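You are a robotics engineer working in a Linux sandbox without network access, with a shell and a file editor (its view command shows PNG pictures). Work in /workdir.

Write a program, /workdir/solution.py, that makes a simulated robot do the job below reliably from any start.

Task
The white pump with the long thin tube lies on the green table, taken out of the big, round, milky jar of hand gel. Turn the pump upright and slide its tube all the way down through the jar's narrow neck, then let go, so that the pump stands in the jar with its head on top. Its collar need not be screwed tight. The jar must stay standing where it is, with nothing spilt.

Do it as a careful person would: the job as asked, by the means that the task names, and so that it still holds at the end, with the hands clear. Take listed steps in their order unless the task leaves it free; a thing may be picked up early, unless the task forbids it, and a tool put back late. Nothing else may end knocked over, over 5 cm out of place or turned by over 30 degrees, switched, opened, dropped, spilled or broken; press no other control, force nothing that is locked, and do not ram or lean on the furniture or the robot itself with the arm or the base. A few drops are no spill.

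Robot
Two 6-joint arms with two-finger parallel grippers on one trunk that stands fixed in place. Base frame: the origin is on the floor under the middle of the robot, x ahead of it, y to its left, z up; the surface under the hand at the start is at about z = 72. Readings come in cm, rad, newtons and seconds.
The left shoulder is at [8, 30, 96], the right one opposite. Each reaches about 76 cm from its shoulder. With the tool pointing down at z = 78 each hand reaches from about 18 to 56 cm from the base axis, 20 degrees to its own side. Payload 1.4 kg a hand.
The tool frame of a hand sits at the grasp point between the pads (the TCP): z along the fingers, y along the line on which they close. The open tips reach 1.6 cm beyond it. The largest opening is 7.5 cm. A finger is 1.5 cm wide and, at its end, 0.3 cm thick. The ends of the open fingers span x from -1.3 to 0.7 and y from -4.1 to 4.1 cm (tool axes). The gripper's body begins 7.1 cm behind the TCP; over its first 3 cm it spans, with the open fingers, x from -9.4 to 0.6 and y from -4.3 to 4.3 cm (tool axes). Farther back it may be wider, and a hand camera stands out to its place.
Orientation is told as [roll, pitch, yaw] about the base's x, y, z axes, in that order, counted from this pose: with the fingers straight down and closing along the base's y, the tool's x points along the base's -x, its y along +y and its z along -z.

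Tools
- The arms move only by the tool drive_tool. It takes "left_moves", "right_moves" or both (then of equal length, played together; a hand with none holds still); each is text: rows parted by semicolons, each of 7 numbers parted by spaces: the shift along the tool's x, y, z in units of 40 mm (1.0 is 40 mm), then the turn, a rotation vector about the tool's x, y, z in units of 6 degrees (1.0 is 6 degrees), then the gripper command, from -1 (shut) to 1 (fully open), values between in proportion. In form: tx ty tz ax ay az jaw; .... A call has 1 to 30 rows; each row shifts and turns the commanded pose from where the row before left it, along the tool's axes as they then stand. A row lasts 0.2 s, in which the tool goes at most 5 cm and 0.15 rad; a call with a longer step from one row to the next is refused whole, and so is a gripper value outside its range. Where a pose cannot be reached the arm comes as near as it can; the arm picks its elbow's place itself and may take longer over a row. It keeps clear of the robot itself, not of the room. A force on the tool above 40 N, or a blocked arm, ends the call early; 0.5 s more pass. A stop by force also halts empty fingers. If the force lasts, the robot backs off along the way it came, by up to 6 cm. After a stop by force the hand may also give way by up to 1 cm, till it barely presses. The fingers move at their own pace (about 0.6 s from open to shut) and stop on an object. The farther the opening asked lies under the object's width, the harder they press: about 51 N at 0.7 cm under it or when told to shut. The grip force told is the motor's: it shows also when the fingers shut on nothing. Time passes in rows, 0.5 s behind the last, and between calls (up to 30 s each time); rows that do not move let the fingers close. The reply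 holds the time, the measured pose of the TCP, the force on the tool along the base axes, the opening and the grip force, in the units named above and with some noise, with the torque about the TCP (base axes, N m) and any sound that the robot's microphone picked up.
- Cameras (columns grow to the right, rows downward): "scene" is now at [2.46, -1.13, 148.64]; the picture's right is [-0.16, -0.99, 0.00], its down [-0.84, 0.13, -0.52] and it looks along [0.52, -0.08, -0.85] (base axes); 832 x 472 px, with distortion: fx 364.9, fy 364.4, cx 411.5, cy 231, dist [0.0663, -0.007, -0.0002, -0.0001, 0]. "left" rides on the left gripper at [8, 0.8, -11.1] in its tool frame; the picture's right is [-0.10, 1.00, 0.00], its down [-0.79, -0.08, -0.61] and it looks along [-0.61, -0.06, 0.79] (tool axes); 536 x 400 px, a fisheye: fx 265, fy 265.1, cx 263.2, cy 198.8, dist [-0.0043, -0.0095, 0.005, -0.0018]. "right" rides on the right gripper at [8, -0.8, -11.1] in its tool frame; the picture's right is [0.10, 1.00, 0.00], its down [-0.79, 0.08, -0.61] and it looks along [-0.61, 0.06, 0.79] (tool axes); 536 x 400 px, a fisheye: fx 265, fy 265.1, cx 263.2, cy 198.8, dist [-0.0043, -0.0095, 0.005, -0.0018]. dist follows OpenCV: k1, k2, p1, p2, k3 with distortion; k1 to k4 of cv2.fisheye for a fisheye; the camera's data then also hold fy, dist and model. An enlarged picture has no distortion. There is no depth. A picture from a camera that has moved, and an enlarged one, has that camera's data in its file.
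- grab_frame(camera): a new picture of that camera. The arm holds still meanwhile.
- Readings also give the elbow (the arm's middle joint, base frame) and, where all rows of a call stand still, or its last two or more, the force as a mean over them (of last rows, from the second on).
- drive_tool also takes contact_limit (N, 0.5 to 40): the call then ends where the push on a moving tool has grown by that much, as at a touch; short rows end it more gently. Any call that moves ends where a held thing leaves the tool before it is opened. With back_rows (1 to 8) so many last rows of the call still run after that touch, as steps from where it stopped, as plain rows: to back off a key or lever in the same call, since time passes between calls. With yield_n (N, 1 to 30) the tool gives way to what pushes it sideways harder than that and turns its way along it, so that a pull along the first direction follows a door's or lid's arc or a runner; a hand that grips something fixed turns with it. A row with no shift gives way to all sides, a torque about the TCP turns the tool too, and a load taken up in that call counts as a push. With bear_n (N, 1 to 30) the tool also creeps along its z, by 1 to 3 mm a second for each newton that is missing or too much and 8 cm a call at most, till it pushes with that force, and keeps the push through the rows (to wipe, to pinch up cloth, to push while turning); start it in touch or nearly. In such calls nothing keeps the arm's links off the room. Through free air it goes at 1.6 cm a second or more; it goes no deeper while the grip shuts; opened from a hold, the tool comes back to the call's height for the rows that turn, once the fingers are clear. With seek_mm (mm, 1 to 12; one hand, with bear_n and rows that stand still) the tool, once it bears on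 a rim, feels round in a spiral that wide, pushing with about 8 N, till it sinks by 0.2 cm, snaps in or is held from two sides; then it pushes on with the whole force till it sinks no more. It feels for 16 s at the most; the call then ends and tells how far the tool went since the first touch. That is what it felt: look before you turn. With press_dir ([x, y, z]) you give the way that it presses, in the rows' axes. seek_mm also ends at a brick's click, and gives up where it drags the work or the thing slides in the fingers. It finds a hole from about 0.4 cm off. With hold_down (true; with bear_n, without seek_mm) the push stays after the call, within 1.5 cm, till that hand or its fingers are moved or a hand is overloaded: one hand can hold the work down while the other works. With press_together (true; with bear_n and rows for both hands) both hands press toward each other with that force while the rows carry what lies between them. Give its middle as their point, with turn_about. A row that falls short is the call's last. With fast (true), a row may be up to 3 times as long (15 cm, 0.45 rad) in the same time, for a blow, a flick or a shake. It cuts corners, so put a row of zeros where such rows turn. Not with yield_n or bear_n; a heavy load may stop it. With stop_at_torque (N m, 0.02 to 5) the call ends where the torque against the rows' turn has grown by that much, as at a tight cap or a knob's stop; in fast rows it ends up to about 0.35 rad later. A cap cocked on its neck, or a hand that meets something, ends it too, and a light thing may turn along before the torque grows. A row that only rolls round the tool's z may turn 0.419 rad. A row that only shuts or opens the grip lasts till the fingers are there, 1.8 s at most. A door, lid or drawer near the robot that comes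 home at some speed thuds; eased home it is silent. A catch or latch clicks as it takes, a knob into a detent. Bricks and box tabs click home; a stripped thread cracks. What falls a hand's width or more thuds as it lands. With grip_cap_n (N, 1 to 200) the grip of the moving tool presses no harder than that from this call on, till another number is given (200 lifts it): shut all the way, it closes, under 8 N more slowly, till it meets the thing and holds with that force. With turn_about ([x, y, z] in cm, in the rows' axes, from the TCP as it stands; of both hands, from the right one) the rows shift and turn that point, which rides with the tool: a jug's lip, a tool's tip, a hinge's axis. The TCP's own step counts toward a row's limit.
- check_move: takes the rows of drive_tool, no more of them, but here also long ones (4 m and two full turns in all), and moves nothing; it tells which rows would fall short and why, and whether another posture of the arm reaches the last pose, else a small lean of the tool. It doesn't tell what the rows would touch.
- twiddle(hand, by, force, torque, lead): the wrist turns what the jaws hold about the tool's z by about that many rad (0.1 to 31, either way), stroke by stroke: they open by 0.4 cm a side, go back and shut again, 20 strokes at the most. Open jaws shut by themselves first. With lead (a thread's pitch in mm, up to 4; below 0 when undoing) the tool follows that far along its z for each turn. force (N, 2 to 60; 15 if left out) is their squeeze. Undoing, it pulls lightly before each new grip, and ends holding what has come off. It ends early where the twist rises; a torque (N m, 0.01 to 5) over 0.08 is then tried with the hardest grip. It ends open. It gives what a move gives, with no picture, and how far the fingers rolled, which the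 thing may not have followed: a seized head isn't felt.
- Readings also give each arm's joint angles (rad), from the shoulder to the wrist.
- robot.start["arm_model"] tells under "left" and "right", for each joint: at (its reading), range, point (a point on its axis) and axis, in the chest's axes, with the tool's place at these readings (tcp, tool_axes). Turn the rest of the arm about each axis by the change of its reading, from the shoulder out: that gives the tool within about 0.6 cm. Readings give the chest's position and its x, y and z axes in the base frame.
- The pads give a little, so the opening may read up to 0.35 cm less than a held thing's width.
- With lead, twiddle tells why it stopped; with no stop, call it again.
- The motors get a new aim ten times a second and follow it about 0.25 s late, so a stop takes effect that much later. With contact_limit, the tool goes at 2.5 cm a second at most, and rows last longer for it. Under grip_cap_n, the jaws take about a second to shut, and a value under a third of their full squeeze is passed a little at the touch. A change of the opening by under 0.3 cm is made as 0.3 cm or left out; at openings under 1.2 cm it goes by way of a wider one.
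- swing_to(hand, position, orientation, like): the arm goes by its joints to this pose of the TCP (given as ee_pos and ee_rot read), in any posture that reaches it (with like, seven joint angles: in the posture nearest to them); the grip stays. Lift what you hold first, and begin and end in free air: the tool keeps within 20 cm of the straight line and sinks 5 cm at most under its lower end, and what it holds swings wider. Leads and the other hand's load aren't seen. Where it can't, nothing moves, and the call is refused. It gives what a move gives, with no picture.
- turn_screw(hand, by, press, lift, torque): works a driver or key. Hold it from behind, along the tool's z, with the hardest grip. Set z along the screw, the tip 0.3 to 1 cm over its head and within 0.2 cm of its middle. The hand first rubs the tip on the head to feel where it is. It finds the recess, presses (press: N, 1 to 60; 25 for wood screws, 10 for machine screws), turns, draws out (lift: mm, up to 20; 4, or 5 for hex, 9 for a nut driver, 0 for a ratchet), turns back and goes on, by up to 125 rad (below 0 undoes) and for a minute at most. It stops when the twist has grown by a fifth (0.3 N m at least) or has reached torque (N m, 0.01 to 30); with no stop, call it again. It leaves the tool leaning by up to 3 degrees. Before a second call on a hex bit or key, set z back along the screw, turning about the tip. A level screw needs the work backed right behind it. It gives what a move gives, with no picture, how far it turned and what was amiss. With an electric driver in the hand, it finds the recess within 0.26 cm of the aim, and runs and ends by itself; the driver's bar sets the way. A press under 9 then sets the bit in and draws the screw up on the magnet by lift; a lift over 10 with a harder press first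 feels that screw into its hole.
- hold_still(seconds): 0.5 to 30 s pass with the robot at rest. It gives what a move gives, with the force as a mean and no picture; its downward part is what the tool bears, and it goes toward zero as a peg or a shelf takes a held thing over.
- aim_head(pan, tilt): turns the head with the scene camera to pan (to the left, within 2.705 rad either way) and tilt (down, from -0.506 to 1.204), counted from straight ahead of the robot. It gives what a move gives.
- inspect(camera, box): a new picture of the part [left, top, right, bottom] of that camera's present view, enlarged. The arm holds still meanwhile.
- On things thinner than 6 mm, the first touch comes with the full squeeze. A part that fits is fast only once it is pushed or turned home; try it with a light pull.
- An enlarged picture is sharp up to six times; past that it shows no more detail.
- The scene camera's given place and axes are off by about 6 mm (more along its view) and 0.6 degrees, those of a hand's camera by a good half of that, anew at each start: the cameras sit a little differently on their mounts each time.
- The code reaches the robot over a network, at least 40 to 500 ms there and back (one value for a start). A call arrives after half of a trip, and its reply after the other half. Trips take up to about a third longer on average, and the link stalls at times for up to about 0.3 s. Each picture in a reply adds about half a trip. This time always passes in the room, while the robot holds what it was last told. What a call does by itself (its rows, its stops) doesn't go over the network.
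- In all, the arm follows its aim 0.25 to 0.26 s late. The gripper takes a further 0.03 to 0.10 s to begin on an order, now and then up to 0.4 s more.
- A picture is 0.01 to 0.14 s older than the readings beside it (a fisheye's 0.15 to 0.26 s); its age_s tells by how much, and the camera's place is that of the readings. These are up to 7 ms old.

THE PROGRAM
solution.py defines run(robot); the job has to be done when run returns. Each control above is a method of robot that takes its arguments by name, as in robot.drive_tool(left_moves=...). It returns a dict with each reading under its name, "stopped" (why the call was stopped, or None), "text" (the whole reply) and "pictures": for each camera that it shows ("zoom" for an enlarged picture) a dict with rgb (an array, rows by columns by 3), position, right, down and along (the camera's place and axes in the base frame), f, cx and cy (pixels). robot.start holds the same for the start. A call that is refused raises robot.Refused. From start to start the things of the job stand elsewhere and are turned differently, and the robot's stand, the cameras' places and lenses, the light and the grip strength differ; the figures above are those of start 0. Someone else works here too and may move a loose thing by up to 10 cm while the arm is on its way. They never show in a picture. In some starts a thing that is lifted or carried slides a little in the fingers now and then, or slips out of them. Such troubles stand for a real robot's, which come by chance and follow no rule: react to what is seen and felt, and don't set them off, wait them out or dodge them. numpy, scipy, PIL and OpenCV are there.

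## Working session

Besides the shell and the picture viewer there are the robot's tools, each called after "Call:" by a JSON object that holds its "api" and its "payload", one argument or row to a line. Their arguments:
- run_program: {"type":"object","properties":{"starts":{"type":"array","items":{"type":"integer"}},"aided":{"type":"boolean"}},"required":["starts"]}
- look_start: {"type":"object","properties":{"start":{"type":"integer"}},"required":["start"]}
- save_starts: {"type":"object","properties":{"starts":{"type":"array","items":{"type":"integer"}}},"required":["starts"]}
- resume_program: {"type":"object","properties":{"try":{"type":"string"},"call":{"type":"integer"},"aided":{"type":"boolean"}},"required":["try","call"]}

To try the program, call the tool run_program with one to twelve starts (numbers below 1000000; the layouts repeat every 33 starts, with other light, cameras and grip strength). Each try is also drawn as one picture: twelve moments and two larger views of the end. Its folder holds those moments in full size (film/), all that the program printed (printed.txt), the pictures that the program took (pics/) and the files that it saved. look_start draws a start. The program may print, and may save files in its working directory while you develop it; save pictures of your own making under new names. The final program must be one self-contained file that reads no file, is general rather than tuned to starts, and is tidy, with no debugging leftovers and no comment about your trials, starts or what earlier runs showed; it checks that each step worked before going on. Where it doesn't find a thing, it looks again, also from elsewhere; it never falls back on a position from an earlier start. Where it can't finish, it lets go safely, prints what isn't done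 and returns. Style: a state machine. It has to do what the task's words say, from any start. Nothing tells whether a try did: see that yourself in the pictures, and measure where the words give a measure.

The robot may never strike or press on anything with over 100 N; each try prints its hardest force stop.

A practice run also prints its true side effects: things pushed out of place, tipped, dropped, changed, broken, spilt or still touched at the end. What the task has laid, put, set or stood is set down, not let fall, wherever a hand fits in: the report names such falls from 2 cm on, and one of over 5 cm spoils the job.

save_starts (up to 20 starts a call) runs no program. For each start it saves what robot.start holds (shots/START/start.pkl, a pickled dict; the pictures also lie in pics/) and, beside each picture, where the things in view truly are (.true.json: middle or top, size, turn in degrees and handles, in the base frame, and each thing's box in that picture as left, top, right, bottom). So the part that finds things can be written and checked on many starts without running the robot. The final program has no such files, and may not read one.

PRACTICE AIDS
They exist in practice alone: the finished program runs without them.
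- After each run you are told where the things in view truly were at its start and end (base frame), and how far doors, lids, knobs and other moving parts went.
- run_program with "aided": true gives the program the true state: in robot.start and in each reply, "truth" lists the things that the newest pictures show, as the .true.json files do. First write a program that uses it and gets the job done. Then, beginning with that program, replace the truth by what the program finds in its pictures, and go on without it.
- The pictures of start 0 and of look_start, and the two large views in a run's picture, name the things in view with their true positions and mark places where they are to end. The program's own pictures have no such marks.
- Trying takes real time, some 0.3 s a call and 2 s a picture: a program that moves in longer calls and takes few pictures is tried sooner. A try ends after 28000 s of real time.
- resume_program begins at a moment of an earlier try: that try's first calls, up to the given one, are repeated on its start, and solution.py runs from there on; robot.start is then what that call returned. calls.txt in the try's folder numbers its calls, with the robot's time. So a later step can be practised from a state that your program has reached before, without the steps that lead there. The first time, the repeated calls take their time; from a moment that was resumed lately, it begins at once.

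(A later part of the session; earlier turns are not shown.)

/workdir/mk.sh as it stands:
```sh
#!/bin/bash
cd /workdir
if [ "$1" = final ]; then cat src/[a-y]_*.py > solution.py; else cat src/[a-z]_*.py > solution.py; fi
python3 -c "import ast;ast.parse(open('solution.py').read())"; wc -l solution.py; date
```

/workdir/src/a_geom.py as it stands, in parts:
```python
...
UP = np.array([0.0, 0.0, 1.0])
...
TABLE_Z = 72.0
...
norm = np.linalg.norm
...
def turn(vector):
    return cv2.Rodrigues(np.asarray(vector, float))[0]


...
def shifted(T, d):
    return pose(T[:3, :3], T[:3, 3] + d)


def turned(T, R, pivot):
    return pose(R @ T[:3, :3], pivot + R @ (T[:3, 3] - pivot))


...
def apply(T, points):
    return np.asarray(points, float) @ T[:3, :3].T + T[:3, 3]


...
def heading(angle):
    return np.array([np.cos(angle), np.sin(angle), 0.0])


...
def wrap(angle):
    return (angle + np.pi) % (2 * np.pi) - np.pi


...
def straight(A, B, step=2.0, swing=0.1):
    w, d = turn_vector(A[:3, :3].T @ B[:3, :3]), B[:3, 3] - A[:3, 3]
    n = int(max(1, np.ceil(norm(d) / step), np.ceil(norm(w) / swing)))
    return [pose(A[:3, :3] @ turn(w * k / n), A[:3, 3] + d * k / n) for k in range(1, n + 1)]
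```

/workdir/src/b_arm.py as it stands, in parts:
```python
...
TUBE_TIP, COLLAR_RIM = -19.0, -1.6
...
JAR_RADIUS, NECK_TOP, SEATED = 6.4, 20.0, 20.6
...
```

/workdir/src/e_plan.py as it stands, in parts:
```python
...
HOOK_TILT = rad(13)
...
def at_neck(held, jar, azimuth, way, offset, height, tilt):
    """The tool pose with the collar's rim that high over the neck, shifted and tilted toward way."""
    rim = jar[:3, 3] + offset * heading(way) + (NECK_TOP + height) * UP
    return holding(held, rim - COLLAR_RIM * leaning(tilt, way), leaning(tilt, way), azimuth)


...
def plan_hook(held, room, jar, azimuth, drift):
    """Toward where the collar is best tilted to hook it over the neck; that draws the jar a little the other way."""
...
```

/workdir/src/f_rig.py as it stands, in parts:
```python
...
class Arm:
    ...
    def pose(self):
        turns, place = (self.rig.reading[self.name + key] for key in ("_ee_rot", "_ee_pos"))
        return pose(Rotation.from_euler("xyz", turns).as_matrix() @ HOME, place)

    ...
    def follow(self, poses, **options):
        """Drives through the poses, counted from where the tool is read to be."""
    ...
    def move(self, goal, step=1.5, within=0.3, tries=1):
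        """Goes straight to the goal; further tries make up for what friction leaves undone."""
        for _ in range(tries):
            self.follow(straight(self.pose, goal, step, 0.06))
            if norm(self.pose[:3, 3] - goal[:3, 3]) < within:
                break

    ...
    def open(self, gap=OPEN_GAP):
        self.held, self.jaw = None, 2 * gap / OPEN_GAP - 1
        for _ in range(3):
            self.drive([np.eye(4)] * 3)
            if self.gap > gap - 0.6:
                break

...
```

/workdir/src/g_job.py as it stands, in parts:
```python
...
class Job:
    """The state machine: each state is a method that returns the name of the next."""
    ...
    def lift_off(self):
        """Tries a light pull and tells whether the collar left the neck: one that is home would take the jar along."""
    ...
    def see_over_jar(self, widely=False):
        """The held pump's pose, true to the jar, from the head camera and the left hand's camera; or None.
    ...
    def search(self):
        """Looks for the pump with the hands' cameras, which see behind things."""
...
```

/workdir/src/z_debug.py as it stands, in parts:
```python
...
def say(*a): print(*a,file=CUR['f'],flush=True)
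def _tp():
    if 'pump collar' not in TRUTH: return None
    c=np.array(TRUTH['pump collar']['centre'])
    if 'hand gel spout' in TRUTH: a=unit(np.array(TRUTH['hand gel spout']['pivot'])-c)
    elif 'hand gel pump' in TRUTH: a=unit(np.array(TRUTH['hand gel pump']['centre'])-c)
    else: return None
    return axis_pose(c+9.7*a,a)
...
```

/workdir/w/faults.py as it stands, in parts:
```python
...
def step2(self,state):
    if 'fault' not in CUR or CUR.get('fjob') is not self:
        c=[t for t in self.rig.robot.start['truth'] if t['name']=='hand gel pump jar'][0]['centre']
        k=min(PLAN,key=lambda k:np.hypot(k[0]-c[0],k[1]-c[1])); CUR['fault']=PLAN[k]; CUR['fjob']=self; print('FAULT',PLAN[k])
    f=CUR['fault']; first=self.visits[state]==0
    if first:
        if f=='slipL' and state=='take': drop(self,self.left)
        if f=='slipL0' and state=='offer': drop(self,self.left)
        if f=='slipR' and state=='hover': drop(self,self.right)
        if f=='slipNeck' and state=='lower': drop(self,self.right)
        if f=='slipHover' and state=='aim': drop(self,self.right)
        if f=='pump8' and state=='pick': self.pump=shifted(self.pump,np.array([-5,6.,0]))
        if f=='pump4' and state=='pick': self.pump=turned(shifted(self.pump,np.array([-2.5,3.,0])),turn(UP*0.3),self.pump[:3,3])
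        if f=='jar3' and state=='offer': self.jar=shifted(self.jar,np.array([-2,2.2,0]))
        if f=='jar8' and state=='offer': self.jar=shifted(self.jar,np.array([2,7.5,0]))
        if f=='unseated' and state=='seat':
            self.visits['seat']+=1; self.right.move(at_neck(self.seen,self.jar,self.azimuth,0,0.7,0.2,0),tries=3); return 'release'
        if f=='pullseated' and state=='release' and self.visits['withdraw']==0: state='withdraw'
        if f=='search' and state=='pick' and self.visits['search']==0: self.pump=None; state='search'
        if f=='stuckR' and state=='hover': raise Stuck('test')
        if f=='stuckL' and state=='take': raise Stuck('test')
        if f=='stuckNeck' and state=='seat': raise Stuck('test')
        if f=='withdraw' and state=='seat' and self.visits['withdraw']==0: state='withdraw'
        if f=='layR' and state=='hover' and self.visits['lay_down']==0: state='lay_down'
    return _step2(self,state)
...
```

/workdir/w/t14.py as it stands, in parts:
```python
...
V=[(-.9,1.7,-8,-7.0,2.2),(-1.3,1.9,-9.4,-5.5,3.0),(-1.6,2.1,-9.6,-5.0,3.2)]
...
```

View /workdir/runs/023_start16/film.png

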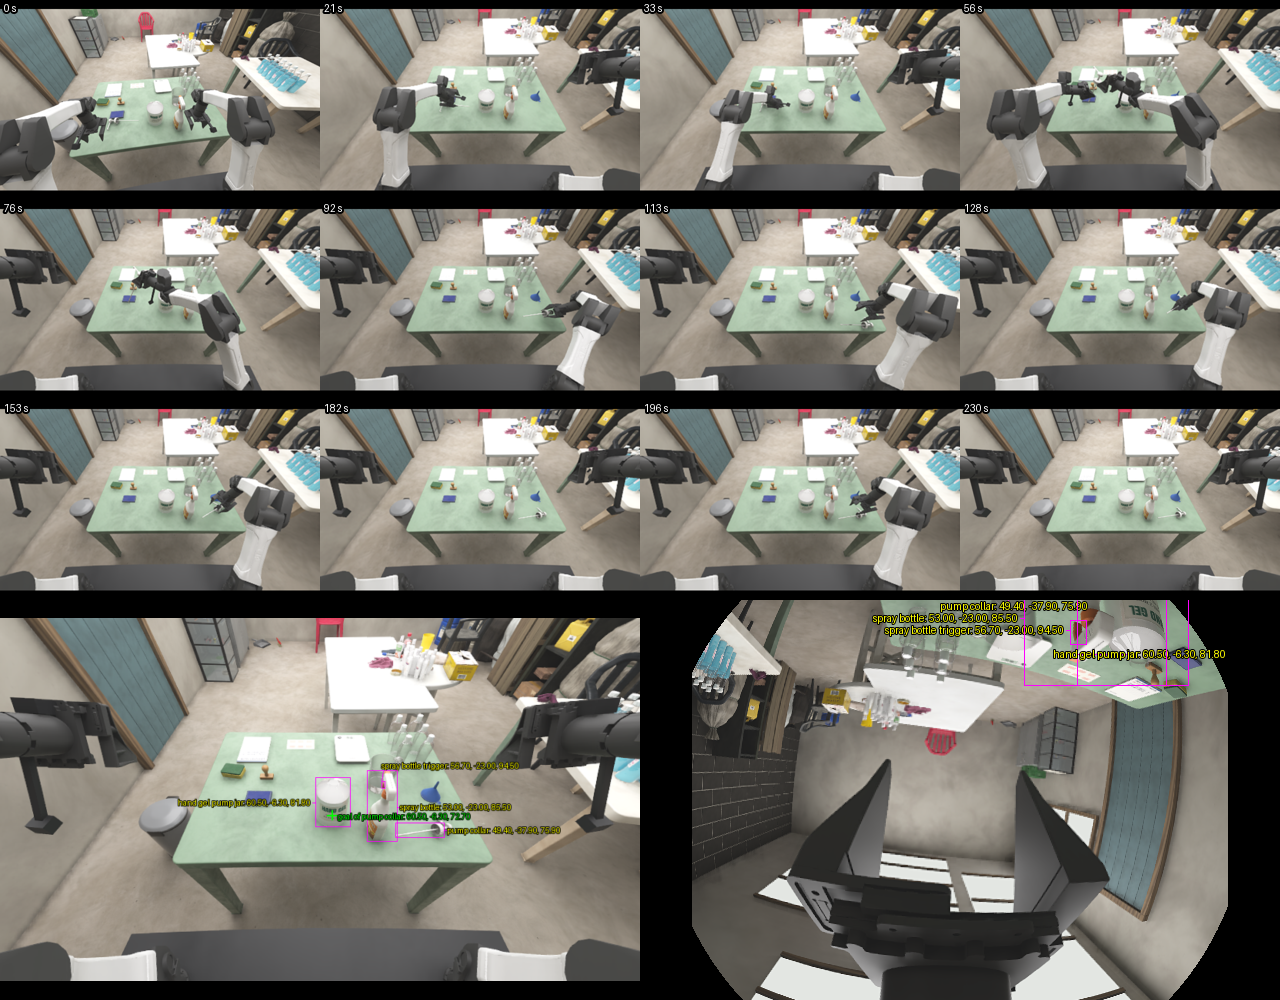

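View /workdir/runs/023_start12/film.png

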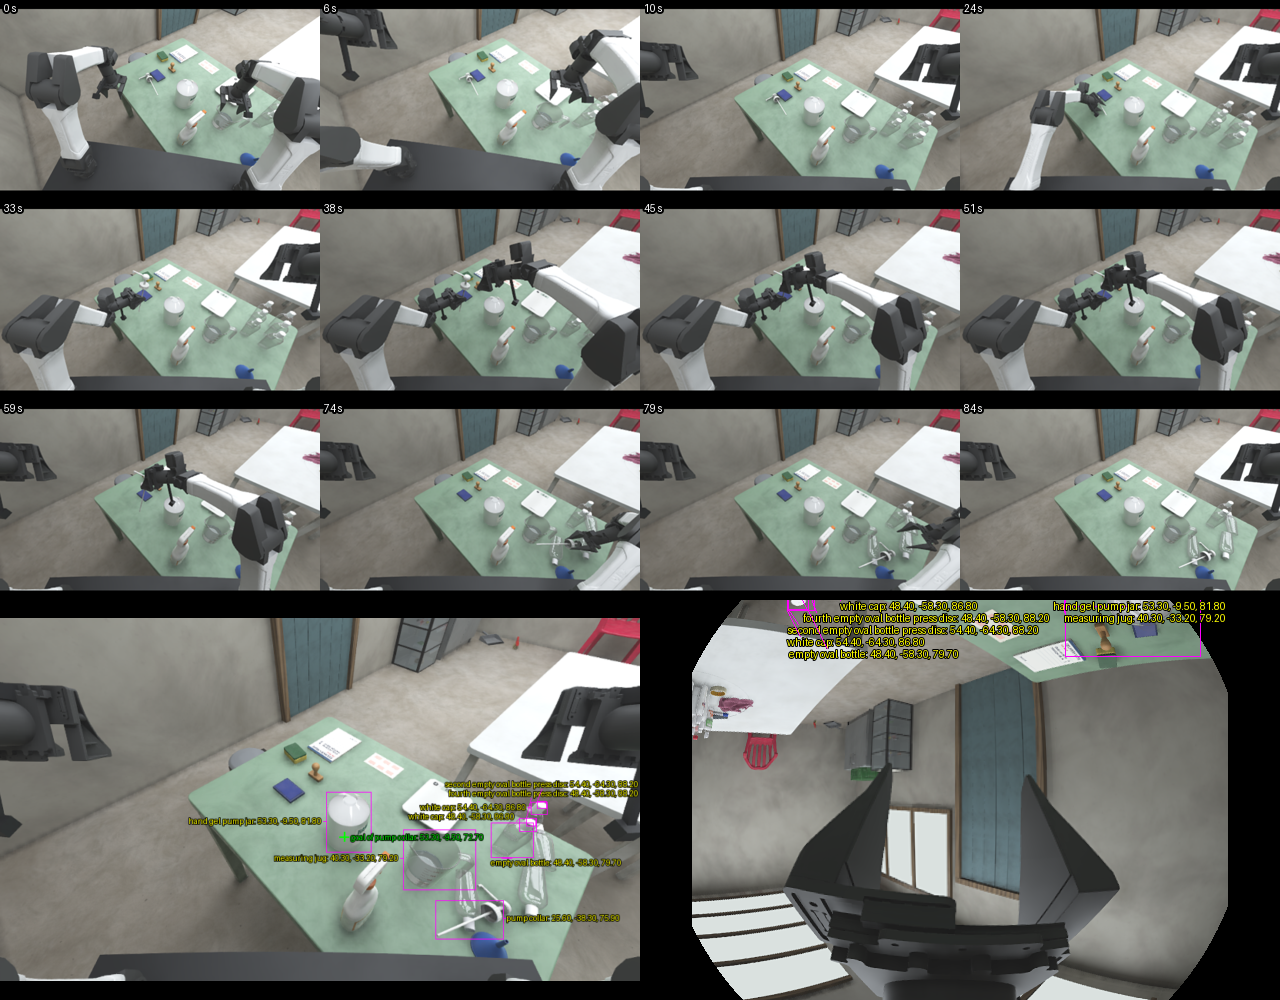

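```bash
cd /workdir && awk '/STATE check/{f=1} f' runs/023_start3/dbg.txt | grep -v view_by_jar | cut -c1-170 | head -90
```

```text
STATE check t 95.9 call 59 gaps 7.49 7.49
  20 c64 check P m=0.70 d=[ 0.69 -1.76  0.3 ] 23.0deg per [0.66 0.71] head 0.59 rel [ 0.7  -1.76 20.9 ] [ 0.15 -0.36] ERR [-0.02  0.   -0.13] [-0.01 -0.01] 3.0s
STATE regrip t 103.3 call 64 gaps 7.49 7.49
  21 c67 see_from_hand P m=0.58 d=[0.33 0.58 0.79] 4.9deg err [-0.38  0.18  0.66] 5.0 1.2s
  22 c71 see_from_hand P m=0.60 d=[0.15 0.23 0.07] 0.3deg err [-0.23  0.41  0.73] 4.8 0.5s
  23 c74 see_from_hand P m=0.63 d=[ 0.31  0.63 -0.07] 1.5deg err [0.07 1.04 0.66] 5.2 0.6s
  24 c79 see_swung P m=0.57 d=[-0.19 -0.01 -0.22] 6.1deg err [-0.03  0.7   0.69] 4.8 1.2s
  27 c81 see_over_jar P m=0.51 d=[0.05 0.71 0.  ] 4.6deg per [0.38 0.53] head 0.51 rel [ 0.71 -1.26 22.77] [ 0.11 -0.34] ERR [ 0.11 -0.38 -0.14] [ 0.01 -0.04] 1.2s
STATE seat t 126.2 call 81 gaps 7.49 4.75
     . 82 [56.33, -17.26, 95.89] [-5.2, -2.5, -1.1] 4.75
     . 83 [56.22, -16.78, 95.07] [-0.2, -0.3, 0.8] 4.75
  30 c85 see_over_jar P m=0.54 d=[-0.06  0.19 -0.69] 1.5deg per [0.36 0.54] head 0.35 rel [ 0.77  0.7  22.65] [0.17 0.18] ERR [ 0.07 -0.23 -0.13] [ 0.02 -0.02] 0.5s
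     . 86 [56.21, -16.6, 94.98] [1.8, 1.5, 1.0] 4.75
     . 87 [55.98, -16.71, 94.29] [3.7, 2.1, 0.3] 4.75
     . 88 [56.22, -16.9, 94.34] [4.0, 1.4, 0.3] 4.75
     . 89 [56.2, -16.93, 93.93] [4.7, 1.4, 0.0] 4.75
     . 90 [56.22, -16.87, 93.77] [3.1, 2.0, -0.1] 4.75
     . 91 [56.07, -17.02, 93.78] [4.9, 2.4, 1.0] 4.75
     . 92 [55.84, -17.25, 93.89] [10.5, 2.4, 1.3] 4.73
     . 93 [55.7, -17.28, 93.97] [7.2, 2.9, -0.9] 4.73
     . 94 [55.69, -17.44, 94.03] [7.0, 4.1, -1.0] 4.73
     . 95 [55.21, -17.64, 94.22] [6.5, 3.1, 1.3] 4.73
     . 96 [54.92, -17.83, 94.11] [6.1, 1.5, 1.2] 4.73
     . 97 [54.85, -17.86, 94.04] [4.7, 1.5, 0.9] 4.73
     . 98 [55.17, -17.82, 93.98] [6.6, 2.3, 2.1] 4.73
     . 99 [55.18, -17.65, 93.95] [0.9, -0.3, 1.8] 4.73
     . 100 [55.24, -17.56, 93.87] [-2.5, -2.5, 1.9] 4.73
     . 101 [55.51, -17.61, 93.78] [-7.2, -1.5, 1.7] 4.73
     . 102 [55.13, -17.62, 94.02] [0.0, -0.7, -2.0] 4.73
  33 c104 see_over_jar P m=0.64 d=[-0.08 -0.01  0.06] 1.1deg per [0.15 0.63] head 0.36 rel [-0.3  -0.07 21.41] [0.02 0.02] ERR [ 0.06 -0.22 -0.18] [ 0.01 -0.01] 0.7s
     . 105 [55.01, -17.74, 95.24] [-0.2, 1.3, -4.0] 4.73
  36 c107 see_over_jar P m=0.63 d=[-0.03  0.11 -0.05] 0.3deg per [0.45 0.6 ] head 0.29 rel [-0.49 -0.07 22.59] [0.04 0.03] ERR [ 0.03 -0.16 -0.2 ] [0.01 0.  ] 0.6s
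STATE seat t 155.3 call 107 gaps 7.49 4.73
     . 108 [56.39, -17.17, 96.98] [-8.4, -2.6, -3.1] 4.73
     . 109 [56.35, -16.89, 95.81] [-0.3, -0.3, -0.3] 4.73
  39 c111 see_over_jar P m=0.61 d=[ 0.1  -0.02  0.07] 0.5deg per [0.46 0.59] head 0.26 rel [ 0.9   0.69 23.42] [0.16 0.15] ERR [-0.01 -0.14 -0.16] [0.01 0.  ] 0.8s
     . 112 [56.32, -16.91, 95.6] [-1.3, -0.8, 0.7] 4.73
     . 113 [56.1, -16.97, 94.52] [4.4, 1.3, 1.1] 4.73
     . 114 [56.19, -16.88, 94.26] [-4.0, -1.2, 0.4] 4.73
     . 115 [56.26, -16.96, 94.17] [-0.1, -0.2, 1.8] 4.73
     . 116 [56.2, -17.01, 93.56] [0.4, 0.3, 1.3] 4.73
     . 117 [56.24, -17.1, 93.55] [2.9, 0.9, 2.4] 4.73
     . 118 [56.16, -17.14, 93.58] [6.5, 2.8, 1.8] 4.73
     . 119 [55.89, -17.39, 93.68] [7.0, 2.6, 0.5] 4.73
     . 120 [55.76, -17.52, 93.7] [3.2, 2.1, 2.3] 4.73
     . 121 [55.59, -17.69, 93.82] [7.8, 1.5, -0.3] 4.73
     . 122 [55.46, -17.81, 93.89] [11.1, 3.1, 0.9] 4.73
     . 123 [55.26, -17.99, 93.9] [9.1, 3.7, -0.8] 4.73
     . 124 [55.14, -18.01, 93.94] [9.4, 2.7, -0.1] 4.73
     . 125 [55.15, -17.89, 93.88] [5.8, 2.2, 0.0] 4.73
     . 126 [55.27, -17.81, 93.77] [1.3, -0.8, 1.6] 4.73
     . 127 [55.25, -17.68, 93.74] [1.7, 0.0, 2.5] 4.73
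     . 128 [54.64, -17.84, 93.93] [0.0, 0.1, -2.9] 4.73
  42 c130 see_over_jar P m=0.61 d=[-0.08 -0.    0.12] 0.4deg per [0.2  0.61] head 0.33 rel [-0.82 -0.04 21.45] [0.05 0.01] ERR [-0.05 -0.09 -0.14] [ 0.   -0.01] 0.5s
     . 131 [54.37, -17.85, 94.94] [3.3, -0.2, -5.7] 4.73
     . 132 [54.45, -17.88, 95.95] [-1.7, -0.9, -4.9] 4.73
  45 c134 see_over_jar P m=0.63 d=[ 0.06 -0.07  0.04] 0.1deg per [0.43 0.63] head 0.30 rel [-0.93 -0.18 23.54] [0.08 0.02] ERR [ 0.05 -0.13 -0.14] [0.01 0.  ] 0.5s
STATE seat t 181.7 call 134 gaps 7.49 4.73
     . 135 [55.51, -16.85, 96.26] [-2.2, -1.0, -0.8] 4.73
     . 136 [55.9, -17.05, 95.32] [-6.7, -1.5, -1.9] 4.73
  48 c138 see_over_jar P m=0.62 d=[ 0.02  0.15 -0.09] 0.4deg per [0.39 0.63] head 0.33 rel [ 0.53  0.77 23.01] [0.19 0.14] ERR [ 0.11 -0.19 -0.14] [ 0.01 -0.  ] 0.6s
     . 139 [56.44, -17.09, 95.39] [1.5, 0.1, 1.7] 4.73
     . 140 [56.01, -17.19, 94.54] [2.1, 0.6, 0.9] 4.73
     . 141 [56.11, -17.19, 94.54] [-0.5, 0.0, 1.6] 4.73
     . 142 [56.16, -17.17, 94.01] [1.6, -1.4, 1.6] 4.73
     . 143 [56.17, -17.16, 93.6] [2.1, 0.3, 1.9] 4.73
     . 144 [56.21, -17.15, 93.5] [-1.3, 1.5, 1.0] 4.73
     . 145 [56.1, -17.27, 93.55] [2.1, 1.3, -0.7] 4.73
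     . 146 [55.7, -17.71, 93.69] [10.2, 4.4, 2.6] 4.73
     . 147 [55.67, -17.74, 93.68] [8.5, 2.5, 1.6] 4.73
     . 148 [55.53, -17.92, 93.81] [9.8, 2.9, 0.7] 4.73
     . 149 [55.37, -18.1, 93.91] [11.5, 4.0, -1.0] 4.73
     . 150 [54.94, -18.29, 93.93] [11.0, 3.1, -1.4] 4.73
     . 151 [54.91, -18.29, 93.89] [8.8, 3.1, 0.3] 4.73
     . 152 [54.89, -18.23, 93.79] [0.0, 0.5, 0.7] 4.73
     . 153 [54.9, -18.01, 93.74] [-3.4, -0.5, 4.0] 4.73
     . 154 [55.06, -17.9, 93.5] [-5.5, -2.7, 4.0] 4.73
     . 155 [54.8, -18.01, 93.85] [-6.5, -1.6, -1.4] 4.73
  51 c157 see_over_jar P m=0.58 d=[-0.15 -0.05  0.12] 0.7deg per [0.08 0.59] head 0.28 rel [-0.27  0.07 21.46] [0.03 0.01] ERR [-0.06  0.   -0.13] [-0.  0.] 0.5s
     . 158 [54.3, -18.17, 94.36] [-1.4, 0.0, -2.7] 4.73
     . 159 [54.3, -18.12, 95.12] [-0.2, -0.2, -3.4] 4.73
  54 c161 see_over_jar P m=0.60 d=[ 0.05 -0.07 -0.14] 0.5deg per [0.41 0.58] head 0.31 rel [-0.75 -0.11 22.63] [0.08 0.03] ERR [-0.04 -0.05 -0.13] [0.   0.01] 0.6s
STATE seat t 207.8 call 161 gaps 7.49 4.73
     . 162 [55.73, -17.24, 96.73] [-8.9, -2.5, -3.4] 4.73
     . 163 [55.83, -17.3, 95.49] [-3.7, -1.4, -0.9] 4.73
  57 c165 see_over_jar P m=0.62 d=[ 0.12 -0.01 -0.02] 0.2deg per [0.44 0.61] head 0.27 rel [ 0.9   0.66 23.16] [0.17 0.14] ERR [ 0.05 -0.21 -0.2 ] [0. 0.] 0.6s
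     . 166 [55.78, -17.29, 95.07] [6.3, 0.9, 2.0] 4.73
     . 167 [55.63, -17.34, 94.55] [2.8, -0.2, 0.6] 4.73
     . 168 [55.66, -17.35, 94.24] [2.7, 0.8, 0.9] 4.73
     . 169 [55.72, -17.38, 93.96] [4.7, 0.8, 1.3] 4.73
```

```bash
cd /workdir && cat > w/seats.py <<'E'
import glob,re,sys,numpy as np
np.set_printoptions(precision=2,suppress=True,linewidth=200)
num=lambda s:np.array([float(x) for x in re.findall(r'-?\d+\.?\d*',s)])
rows=[]
for f in sorted(sum([glob.glob(f'runs/{r}_*/dbg.txt') for r in sys.argv[1:]],[])):
    t=open(f).read(); m=re.search(r'dip (-?\d+) az (-?\d+)',t)
    for blk in t.split('STATE ')[1:]:
        if not blk.startswith('seat'): continue
        L=blk.split('\n'); gap=num(L[0])[-1]
        S=[i for i,l in enumerate(L) if 'see_over_jar' in l]
        if len(S)<2: continue
        def rel(l): a=re.search(r'rel (\[.*?\]) (\[.*?\]) ERR (\[.*?\])',l); return (num(a[1])-num(a[3]),num(a[2]),num(a[3])) if a else (None,)*3
        r0,t0,e0=rel(L[S[0]]); r1,t1,e1=rel(L[S[1]])
        if r0 is None or r1 is None: continue
        P=[(num(re.findall(r'\[.*?\]',l)[0]),num(re.findall(r'\[.*?\]',l)[1])) for l in L[S[0]:S[1]] if l.startswith('     .')]
        if len(P)<10: continue
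        w=t0/np.linalg.norm(t0); s=np.array([-w[1],w[0]]); base=P[0][0]*0
        p0=[num(re.findall(r'\[.*?\]',l)[0]) for l in L[:S[0]] if l.startswith('     .')]
        if not p0: continue
        tr=np.array([p for p,_ in P])-p0[-1]+r0; F=np.array([f for _,f in P])
        ok=r1[2]<21.0
        print(f[5:-8].ljust(13),'OK ' if ok else 'BAD','gap',gap,'dip',m[1],'aside %4.0f'%((np.degrees(np.arctan2(w[1],w[0]))-int(m[2])+180)%360-180),'err al %.2f si %.2f z %.2f'%(e0[:2]@w,e0[:2]@s,e0[2]),'| at hook al %.2f si %.2f z %.2f'%(tr[4,:2]@w,tr[4,:2]@s,tr[4,2]),'| dz',(tr[5:16:2,2]-tr[4,2]),'Fal %.0f'%max(F[5:13,:2]@w),'end',np.array([r1[:2]@w,r1[:2]@s]))
E
python3 w/seats.py 018 019 020 021 023
```

```text
018_start10   OK  gap 4.6 dip 5 aside   -2 err al -0.16 si 0.02 z -0.02 | at hook al 1.17 si -0.11 z 21.35 | dz [-0.08  0.16 -0.02 -0.12 -0.72] Fal 10 end [ 0.06 -0.13]
018_start15   OK  gap 4.58 dip 0 aside   -1 err al 0.01 si -0.16 z 0.03 | at hook al 1.04 si 0.31 z 21.25 | dz [ 0.   -0.3  -0.33 -0.78 -1.09 -1.2 ] Fal 11 end [0. 0.]
018_start18   OK  gap 4.58 dip 20 aside    4 err al 0.04 si -0.06 z 0.02 | at hook al 1.01 si -0.05 z 21.46 | dz [-0.08 -0.39 -0.44 -0.82 -1.18 -1.21] Fal 14 end [0. 0.]
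018_start20   OK  gap 4.57 dip 0 aside   -2 err al 0.26 si -0.15 z -0.18 | at hook al 0.73 si 0.27 z 21.42 | dz [ 0.02  0.05  0.07 -0.12 -0.78 -0.8 ] Fal 16 end [0. 0.]
018_start29   BAD gap 4.6 dip 30 aside    2 err al 0.04 si -0.19 z -0.16 | at hook al 0.92 si 0.24 z 21.74 | dz [-0.25 -0.27 -0.21 -0.38 -0.54 -0.6 ] Fal 9 end [-0.19  0.17]
018_start29   OK  gap 4.6 dip 30 aside    4 err al 0.04 si -0.22 z -0.20 | at hook al 1.01 si 0.16 z 21.62 | dz [-0.34 -0.48 -0.52 -0.79 -0.9  -1.11] Fal 9 end [-0.06  0.06]
018_start30   OK  gap 4.58 dip 0 aside  -47 err al 0.03 si 0.05 z -0.40 | at hook al 0.97 si -0.05 z 21.75 | dz [-0.45 -0.8  -0.82 -1.   -1.24 -1.3 ] Fal 11 end [0. 0.]
018_start8    OK  gap 4.56 dip 30 aside    1 err al -0.01 si 0.01 z -0.07 | at hook al 0.99 si 0.00 z 21.36 | dz [-0.04  0.08  0.   -0.05 -0.16 -0.75] Fal 12 end [0. 0.]
019_start0    OK  gap 4.6 dip 30 aside    7 err al 0.10 si 0.08 z -0.09 | at hook al 0.92 si -0.19 z 21.59 | dz [-0.12 -0.53 -0.71 -0.65 -0.79 -1.13] Fal 9 end [ 0.02 -0.07]
019_start19   OK  gap 4.58 dip 30 aside   -1 err al -0.21 si -0.10 z -0.20 | at hook al 1.14 si 0.13 z 21.45 | dz [-0.21 -0.22 -0.41 -0.77 -0.94 -1.27] Fal 8 end [0. 0.]
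019_start2    BAD gap 4.53 dip 5 aside   -3 err al -0.07 si 0.08 z -0.32 | at hook al 1.05 si -0.05 z 21.70 | dz [ 0.34 -0.67  0.1   0.02 -0.14 -0.17] Fal 5 end [-0.01  0.34]
019_start2    BAD gap 4.53 dip 5 aside   -1 err al -0.05 si -0.07 z -0.33 | at hook al 0.96 si 0.19 z 21.34 | dz [ 0.09 -0.41 -0.19 -0.23 -0.22 -0.37] Fal 3 end [-0.18  0.11]
019_start3    BAD gap 4.54 dip 30 aside    7 err al 0.08 si 0.03 z 0.21 | at hook al 0.94 si -0.08 z 21.27 | dz [ 0.03 -0.04 -0.07 -0.12 -0.2  -0.35] Fal 10 end [-0.06  0.02]
019_start3    BAD gap 4.54 dip 30 aside    1 err al -0.01 si -0.07 z 0.07 | at hook al 1.05 si 0.02 z 21.40 | dz [ 0.03 -0.06 -0.02 -0.08 -0.18 -0.39] Fal 10 end [0.11 0.09]
019_start4    OK  gap 4.59 dip 5 aside    4 err al -0.14 si -0.18 z 0.03 | at hook al 1.14 si 0.10 z 21.29 | dz [ 0.04  0.16  0.15 -0.18 -0.58 -1.02] Fal 9 end [ 0.09 -0.11]
019_start5    BAD gap 4.59 dip 30 aside   -2 err al -0.08 si -0.22 z -0.40 | at hook al 1.09 si 0.14 z 21.50 | dz [-0.01  0.06  0.01 -0.11 -0.23 -0.47] Fal 14 end [-0.04  0.15]
019_start7    OK  gap 4.56 dip 5 aside   -2 err al -0.07 si 0.10 z 0.02 | at hook al 1.06 si -0.04 z 21.22 | dz [-0.02  0.    0.   -0.21 -0.43 -0.85] Fal 10 end [0. 0.]
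019_start8    OK  gap 4.54 dip 30 aside    4 err al -0.04 si -0.01 z -0.21 | at hook al 1.04 si -0.05 z 21.53 | dz [-0.08 -0.44 -0.5  -0.58 -0.77 -0.83] Fal 11 end [ 0.04 -0.06]
020_start42   OK  gap 4.6 dip 10 aside   -4 err al -0.00 si -0.07 z 0.13 | at hook al 1.02 si 0.10 z 21.20 | dz [ 0.03 -0.1  -0.23 -0.43 -0.9  -0.91] Fal 9 end [ 0.1  -0.03]
020_start44   OK  gap 4.58 dip 10 aside    4 err al 0.04 si 0.08 z 0.08 | at hook al 1.00 si -0.19 z 21.38 | dz [ 0.03 -0.35 -0.51 -0.71 -1.05 -1.07] Fal 10 end [ 0.05 -0.05]
020_start45   OK  gap 4.6 dip 15 aside   -0 err al -0.12 si -0.06 z -0.11 | at hook al 1.08 si -0.03 z 21.37 | dz [-0.07 -0.06 -0.33 -0.69 -1.   -1.09] Fal 4 end [0. 0.]
020_start46   OK  gap 4.56 dip 30 aside    4 err al -0.01 si 0.00 z 0.14 | at hook al 1.08 si -0.05 z 21.34 | dz [ 0.02 -0.3  -0.39 -0.65 -0.72 -0.77] Fal 8 end [-0.02  0.02]
020_start47   OK  gap 4.62 dip 0 aside  -87 err al -0.01 si -0.06 z -0.33 | at hook al 0.93 si -0.01 z 21.35 | dz [ 0.01 -0.1  -0.37] Fal 6 end [0.1  0.06]
020_start50   OK  gap 4.59 dip 10 aside   -4 err al -0.01 si -0.02 z -0.07 | at hook al 0.96 si 0.11 z 21.27 | dz [-0.02 -0.32 -0.43 -0.43 -0.85 -0.88] Fal 7 end [ 0.09 -0.03]
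020_start56   OK  gap 4.57 dip 30 aside    3 err al -0.13 si -0.05 z -0.16 | at hook al 1.14 si -0.05 z 21.37 | dz [-0.01 -0.14 -0.35 -0.7  -0.89 -0.98] Fal 6 end [0. 0.]
020_start57   OK  gap 4.56 dip 10 aside   -3 err al -0.04 si -0.03 z -0.32 | at hook al 1.11 si 0.05 z 21.66 | dz [-0.33 -0.43 -0.5  -0.61 -1.36 -1.41] Fal 10 end [ 0.04 -0.06]
020_start58   OK  gap 4.56 dip 10 aside    0 err al -0.09 si -0.04 z 0.18 | at hook al 1.05 si 0.04 z 21.40 | dz [-0.08 -0.24 -0.55 -0.18 -0.68 -0.93] Fal 2 end [0. 0.]
020_start59   OK  gap 4.6 dip 30 aside    3 err al -0.16 si 0.13 z -0.19 | at hook al 1.10 si -0.21 z 21.43 | dz [-0.12 -0.4  -0.5  -0.63 -0.71 -0.93] Fal 9 end [0.01 0.07]
020_start60   OK  gap 4.58 dip 5 aside    1 err al -0.02 si -0.02 z 0.15 | at hook al 0.99 si 0.01 z 21.09 | dz [ 0.08 -0.22 -0.28 -0.47 -0.77 -0.76] Fal 12 end [0. 0.]
020_start65   OK  gap 4.56 dip 0 aside  -14 err al -0.09 si 0.08 z -0.14 | at hook al 1.04 si 0.18 z 21.36 | dz [-0.15 -0.5  -0.51 -0.62 -0.93 -0.93] Fal 10 end [0. 0.]
021_start0    BAD gap 4.71 dip 30 aside   -5 err al -0.07 si -0.19 z -0.21 | at hook al 1.09 si 0.17 z 21.33 | dz [-0.09 -0.04 -0.03] Fal 10 end [-0.52  0.8 ]
021_start0    BAD gap 4.71 dip 30 aside    0 err al -0.07 si -0.16 z -0.14 | at hook al 1.06 si 0.13 z 21.26 | dz [-0.04 -0.02 -0.04] Fal 7 end [-0.04  0.72]
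021_start0    BAD gap 4.71 dip 30 aside   -2 err al -0.10 si -0.24 z -0.16 | at hook al 1.04 si 0.13 z 21.26 | dz [-0.01  0.   -0.09] Fal 6 end [-0.17  0.76]
021_start0    BAD gap 4.71 dip 30 aside    3 err al -0.11 si -0.28 z -0.16 | at hook al 1.11 si 0.29 z 21.51 | dz [-0.03  0.04 -0.01] Fal 7 end [0.15 0.76]
021_start0    BAD gap 4.71 dip 30 aside   -3 err al -0.01 si -0.33 z -0.19 | at hook al 1.01 si 0.27 z 21.41 | dz [-0.06  0.13  0.09  0.09] Fal 8 end [0.04 0.88]
021_start0    BAD gap 4.71 dip 30 aside   -4 err al -0.07 si -0.18 z -0.17 | at hook al 1.10 si 0.17 z 21.43 | dz [-0.06  0.09  0.09  0.06] Fal 8 end [0.37 0.23]
021_start0    OK  gap 4.64 dip 30 aside   -2 err al -0.13 si -0.31 z -0.29 | at hook al 1.05 si 0.25 z 21.43 | dz [-0.15 -0.17 -0.24 -0.35 -0.84 -0.85] Fal 7 end [0. 0.]
021_start2    OK  gap 4.58 dip 5 aside   -4 err al -0.13 si -0.09 z -0.11 | at hook al 1.05 si 0.20 z 21.28 | dz [-0.08 -0.33 -0.55 -0.7  -0.64 -0.96] Fal 4 end [ 0.02 -0.07]
021_start5    OK  gap 4.58 dip 30 aside    3 err al -0.06 si -0.11 z -0.49 | at hook al 0.97 si 0.07 z 21.59 | dz [-0.17 -0.4  -0.51 -0.77 -1.04 -1.08] Fal 14 end [0. 0.]
021_start7    OK  gap 4.56 dip 5 aside   -3 err al 0.07 si 0.05 z 0.09 | at hook al 1.04 si -0.04 z 21.28 | dz [-0.04 -0.23 -0.28 -0.56 -0.77 -1.08] Fal 11 end [0.05 0.05]
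021_start8    BAD gap 4.56 dip 30 aside   -9 err al -0.10 si -0.25 z -0.32 | at hook al 1.01 si 0.38 z 21.66 | dz [-0.12  0.01 -0.05 -0.11 -0.32 -0.59] Fal 12 end [-0.09  0.16]
021_start8    OK  gap 4.56 dip 30 aside   -3 err al -0.01 si -0.18 z -0.23 | at hook al 1.05 si 0.21 z 21.30 | dz [-0.01  0.04 -0.08 -0.24 -0.36 -0.87] Fal 10 end [0. 0.]
021_start8    OK  gap 4.59 dip 30 aside   -1 err al -0.01 si -0.09 z -0.21 | at hook al 0.89 si 0.21 z 21.37 | dz [ 0.08 -0.02 -0.13 -0.29 -0.44 -0.91] Fal 10 end [0. 0.]
023_start0    OK  gap 4.64 dip 30 aside   -2 err al 0.16 si 0.17 z -0.14 | at hook al 0.77 si -0.31 z 21.57 | dz [-0.2  -0.25 -0.39 -0.53 -0.47 -0.83] Fal 11 end [-0.26 -0.04]
023_start1    OK  gap 4.6 dip 0 aside  -10 err al -0.15 si 0.19 z -0.17 | at hook al 1.15 si -0.19 z 21.66 | dz [ 0.05 -0.73 -0.75 -0.98 -1.15 -1.14] Fal 16 end [-0.03  0.08]
023_start10   OK  gap 4.59 dip 5 aside   14 err al -0.06 si 0.44 z 0.01 | at hook al 0.98 si -0.67 z 21.20 | dz [ 0.06 -0.29 -0.42 -0.46 -0.77 -0.78] Fal 10 end [ 0.07 -0.12]
023_start11   OK  gap 4.57 dip 5 aside   -4 err al 0.13 si -0.23 z -0.21 | at hook al 0.81 si 0.35 z 21.31 | dz [-0.02  0.    0.   -0.31 -1.03 -1.09] Fal 11 end [0.04 0.06]
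023_start15   OK  gap 4.49 dip 0 aside   -1 err al -0.01 si -0.03 z 0.06 | at hook al 0.97 si -0.13 z 21.28 | dz [ 0.03 -0.3  -0.27 -0.48] Fal 11 end [ 0.15 -0.08]
023_start3    BAD gap 4.75 dip 30 aside    2 err al -0.12 si -0.21 z -0.13 | at hook al 1.09 si 0.07 z 21.48 | dz [0.01 0.2  0.45 0.27 0.18 0.01] Fal 9 end [-0.14  0.36]
023_start3    BAD gap 4.73 dip 30 aside   -2 err al -0.10 si -0.10 z -0.16 | at hook al 1.04 si -0.00 z 21.33 | dz [-0.01  0.12  0.26  0.34  0.32  0.18] Fal 10 end [-0.53  0.56]
023_start3    BAD gap 4.73 dip 30 aside   -9 err al -0.02 si -0.22 z -0.14 | at hook al 1.06 si 0.27 z 21.43 | dz [-0.1   0.09  0.21  0.33  0.19 -0.1 ] Fal 12 end [-0.13  0.18]
023_start3    BAD gap 4.73 dip 30 aside   -6 err al -0.09 si -0.19 z -0.20 | at hook al 1.05 si 0.24 z 21.46 | dz [-0.05  0.09  0.31  0.39  0.25  0.18] Fal 10 end [-0.18  0.32]
023_start3    BAD gap 4.73 dip 30 aside   84 err al -0.13 si -0.06 z -0.06 | at hook al 1.12 si 0.01 z 21.34 | dz [ 0.    0.03  0.08 -0.21 -0.32 -0.43] Fal 7 end [-0.06 -0.03]
023_start3    BAD gap 4.73 dip 30 aside   86 err al 0.09 si -0.13 z -0.06 | at hook al 0.94 si -0.07 z 21.62 | dz [ 0.   -0.08 -0.13 -0.48 -0.56 -0.66] Fal 9 end [-0.11  0.1 ]
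023_start3    BAD gap 4.54 dip 30 aside  133 err al -0.15 si -0.01 z -0.09 | at hook al 0.91 si -0.23 z 21.97 | dz [-0.12 -0.7  -0.83 -1.19 -1.3  -1.29] Fal 13 end [-0.08  0.01]
023_start6    OK  gap 4.58 dip 30 aside   -1 err al -0.00 si 0.15 z -0.06 | at hook al 1.01 si -0.11 z 21.28 | dz [-0.15 -0.49 -0.58 -0.88 -0.92 -0.97] Fal 7 end [-0.14  0.02]
023_start9    OK  gap 4.55 dip 10 aside   -1 err al 0.03 si -0.03 z 0.18 | at hook al 0.93 si -0.03 z 21.18 | dz [ 0.09 -0.2  -0.32 -0.44] Fal 10 end [ 0.14 -0.09]
```

```bash
cd /workdir && cat mkf.sh && cat >> w/faults.py <<'E'

# ---- seat loop
VARIANTS=VARIANTS_HERE
def seat2(self):
    if not CUR['fault'].startswith('loop'): return _seat(self)
    k=CUR['k']=CUR.get('k',-1)+1; name=list(VARIANTS)[k%len(VARIANTS)]; V=VARIANTS[name]
    right=self.right; way=plan_hook(self.seen,self.room,self.jar,self.azimuth,self.drift)
    def goal(offset,tilt,height=0.0): return at_neck(self.seen,self.jar,self.azimuth,way,offset,height,tilt)
    right.move(goal(0.6,HOOK_TILT,1.6),tries=2)
    if self.see_over_jar() is None: return 'withdraw'
    for height in (1.2,0.8,0.4): right.move(goal(0.6,HOOK_TILT,height))
    free_lead=right.lead; low=[np.inf]; d0=self.drift.copy(); stop=''
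    def nudge(g,sink):
        rim_now,rim_goal=(apply(T@self.seen,COLLAR_RIM*UP) for T in (right.pose,g))
        low[0]=min(low[0],rim_now[2]); z=max(low[0],rim_now[2]-V['cap'])
        right.follow(straight(right.pose,shifted(g,(z-sink-rim_goal[2])*UP),2.0,0.14))
    try:
        for height in (0.0,-0.35): right.move(goal(0.6,HOOK_TILT,height))
        for offset,share,sink in V['steps']: nudge(goal(offset,share*HOOK_TILT),sink)
    except Blocked as e: stop=str(e)[30:70]
    right.move(shifted(right.pose,(free_lead-right.lead)[2]*UP))
    self.see_over_jar(); proud=(right.pose@self.seen)[2,3]-TABLE_Z-SEATED
    tp=_tp()
    say('RESULT',name,'proud %.2f'%proud,'true %.2f'%(tp[2,3]-72-SEATED if tp is not None else 9),'aside %.0f'%np.degrees(wrap(way-self.azimuth)),'drag %.2f'%norm(self.drift-d0),'drift',self.drift[:2],'gap',right.gap,stop)
    self.visits['seat']=1
    if k+1>=NLOOP and proud<0.5: return 'release'
    ok=self.lift_off()
    for _ in range(3):
        if ok: break
        say('LIFT failed'); right.move(turned(right.pose,turn(heading(way)*0.1*(-1)**_),right.pose[:3,3])); ok=self.lift_off()
    if not ok or k>NLOOP+4: return 'release'
    return 'withdraw' if self.see_over_jar() is None else 'seat'
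_seat=Job.seat; Job.seat=seat2
_run3=run
def run(robot):
    CUR.pop('k',None); _run3(robot)
E
python3 - <<'E'
s=open('/workdir/w/faults.py').read()
s=s.replace("VARIANTS=VARIANTS_HERE","""NLOOP=18
def _steps(a,b,c,pull=-0.35): return [(o,1,a) for o in (0.2,-0.1,pull,pull-0.05)]+[(pull,s,b) for s in (0.7,0.4,0.15,0)]+[(0,0,c)]*3
VARIANTS={'A':dict(cap=0,steps=_steps(.05,.15,.4)),'B':dict(cap=0.4,steps=_steps(.05,.15,.4)),'C':dict(cap=0.4,steps=_steps(.1,.3,.3,-0.25))}""")
s=s.replace("if f=='slipNeck' and","if f in('slipNeck','loopNeck') and")
open('/workdir/w/faults.py','w').write(s)
E
./mkf.sh "3:loopNeck 29:loop 5:loop 2:loop"
```

```text
#!/bin/bash
cd /workdir; ./mk.sh; python3 - "$1" <<'P'
import sys,json,glob
plan={}
for a in sys.argv[1].split():
    s,f=a.split(':'); c=[t for t in json.load(open(f'shots/{int(s)%33}/pics/000_scene.true.json'))['things'] if t['name']=='hand gel pump jar'][0]['centre']
    plan[(c[0],c[1])]=f
open('solution.py','a').write('\n'+open('w/faults.py').read().replace('PLAN_HERE',repr(plan))); print(plan)
P
1601 solution.py
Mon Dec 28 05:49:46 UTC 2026
{(55.6, -18.2): 'loopNeck', (52.7, -4.7): 'loop', (59.8, -8.1): 'loop', (57.9, -1.8): 'loop'}
```

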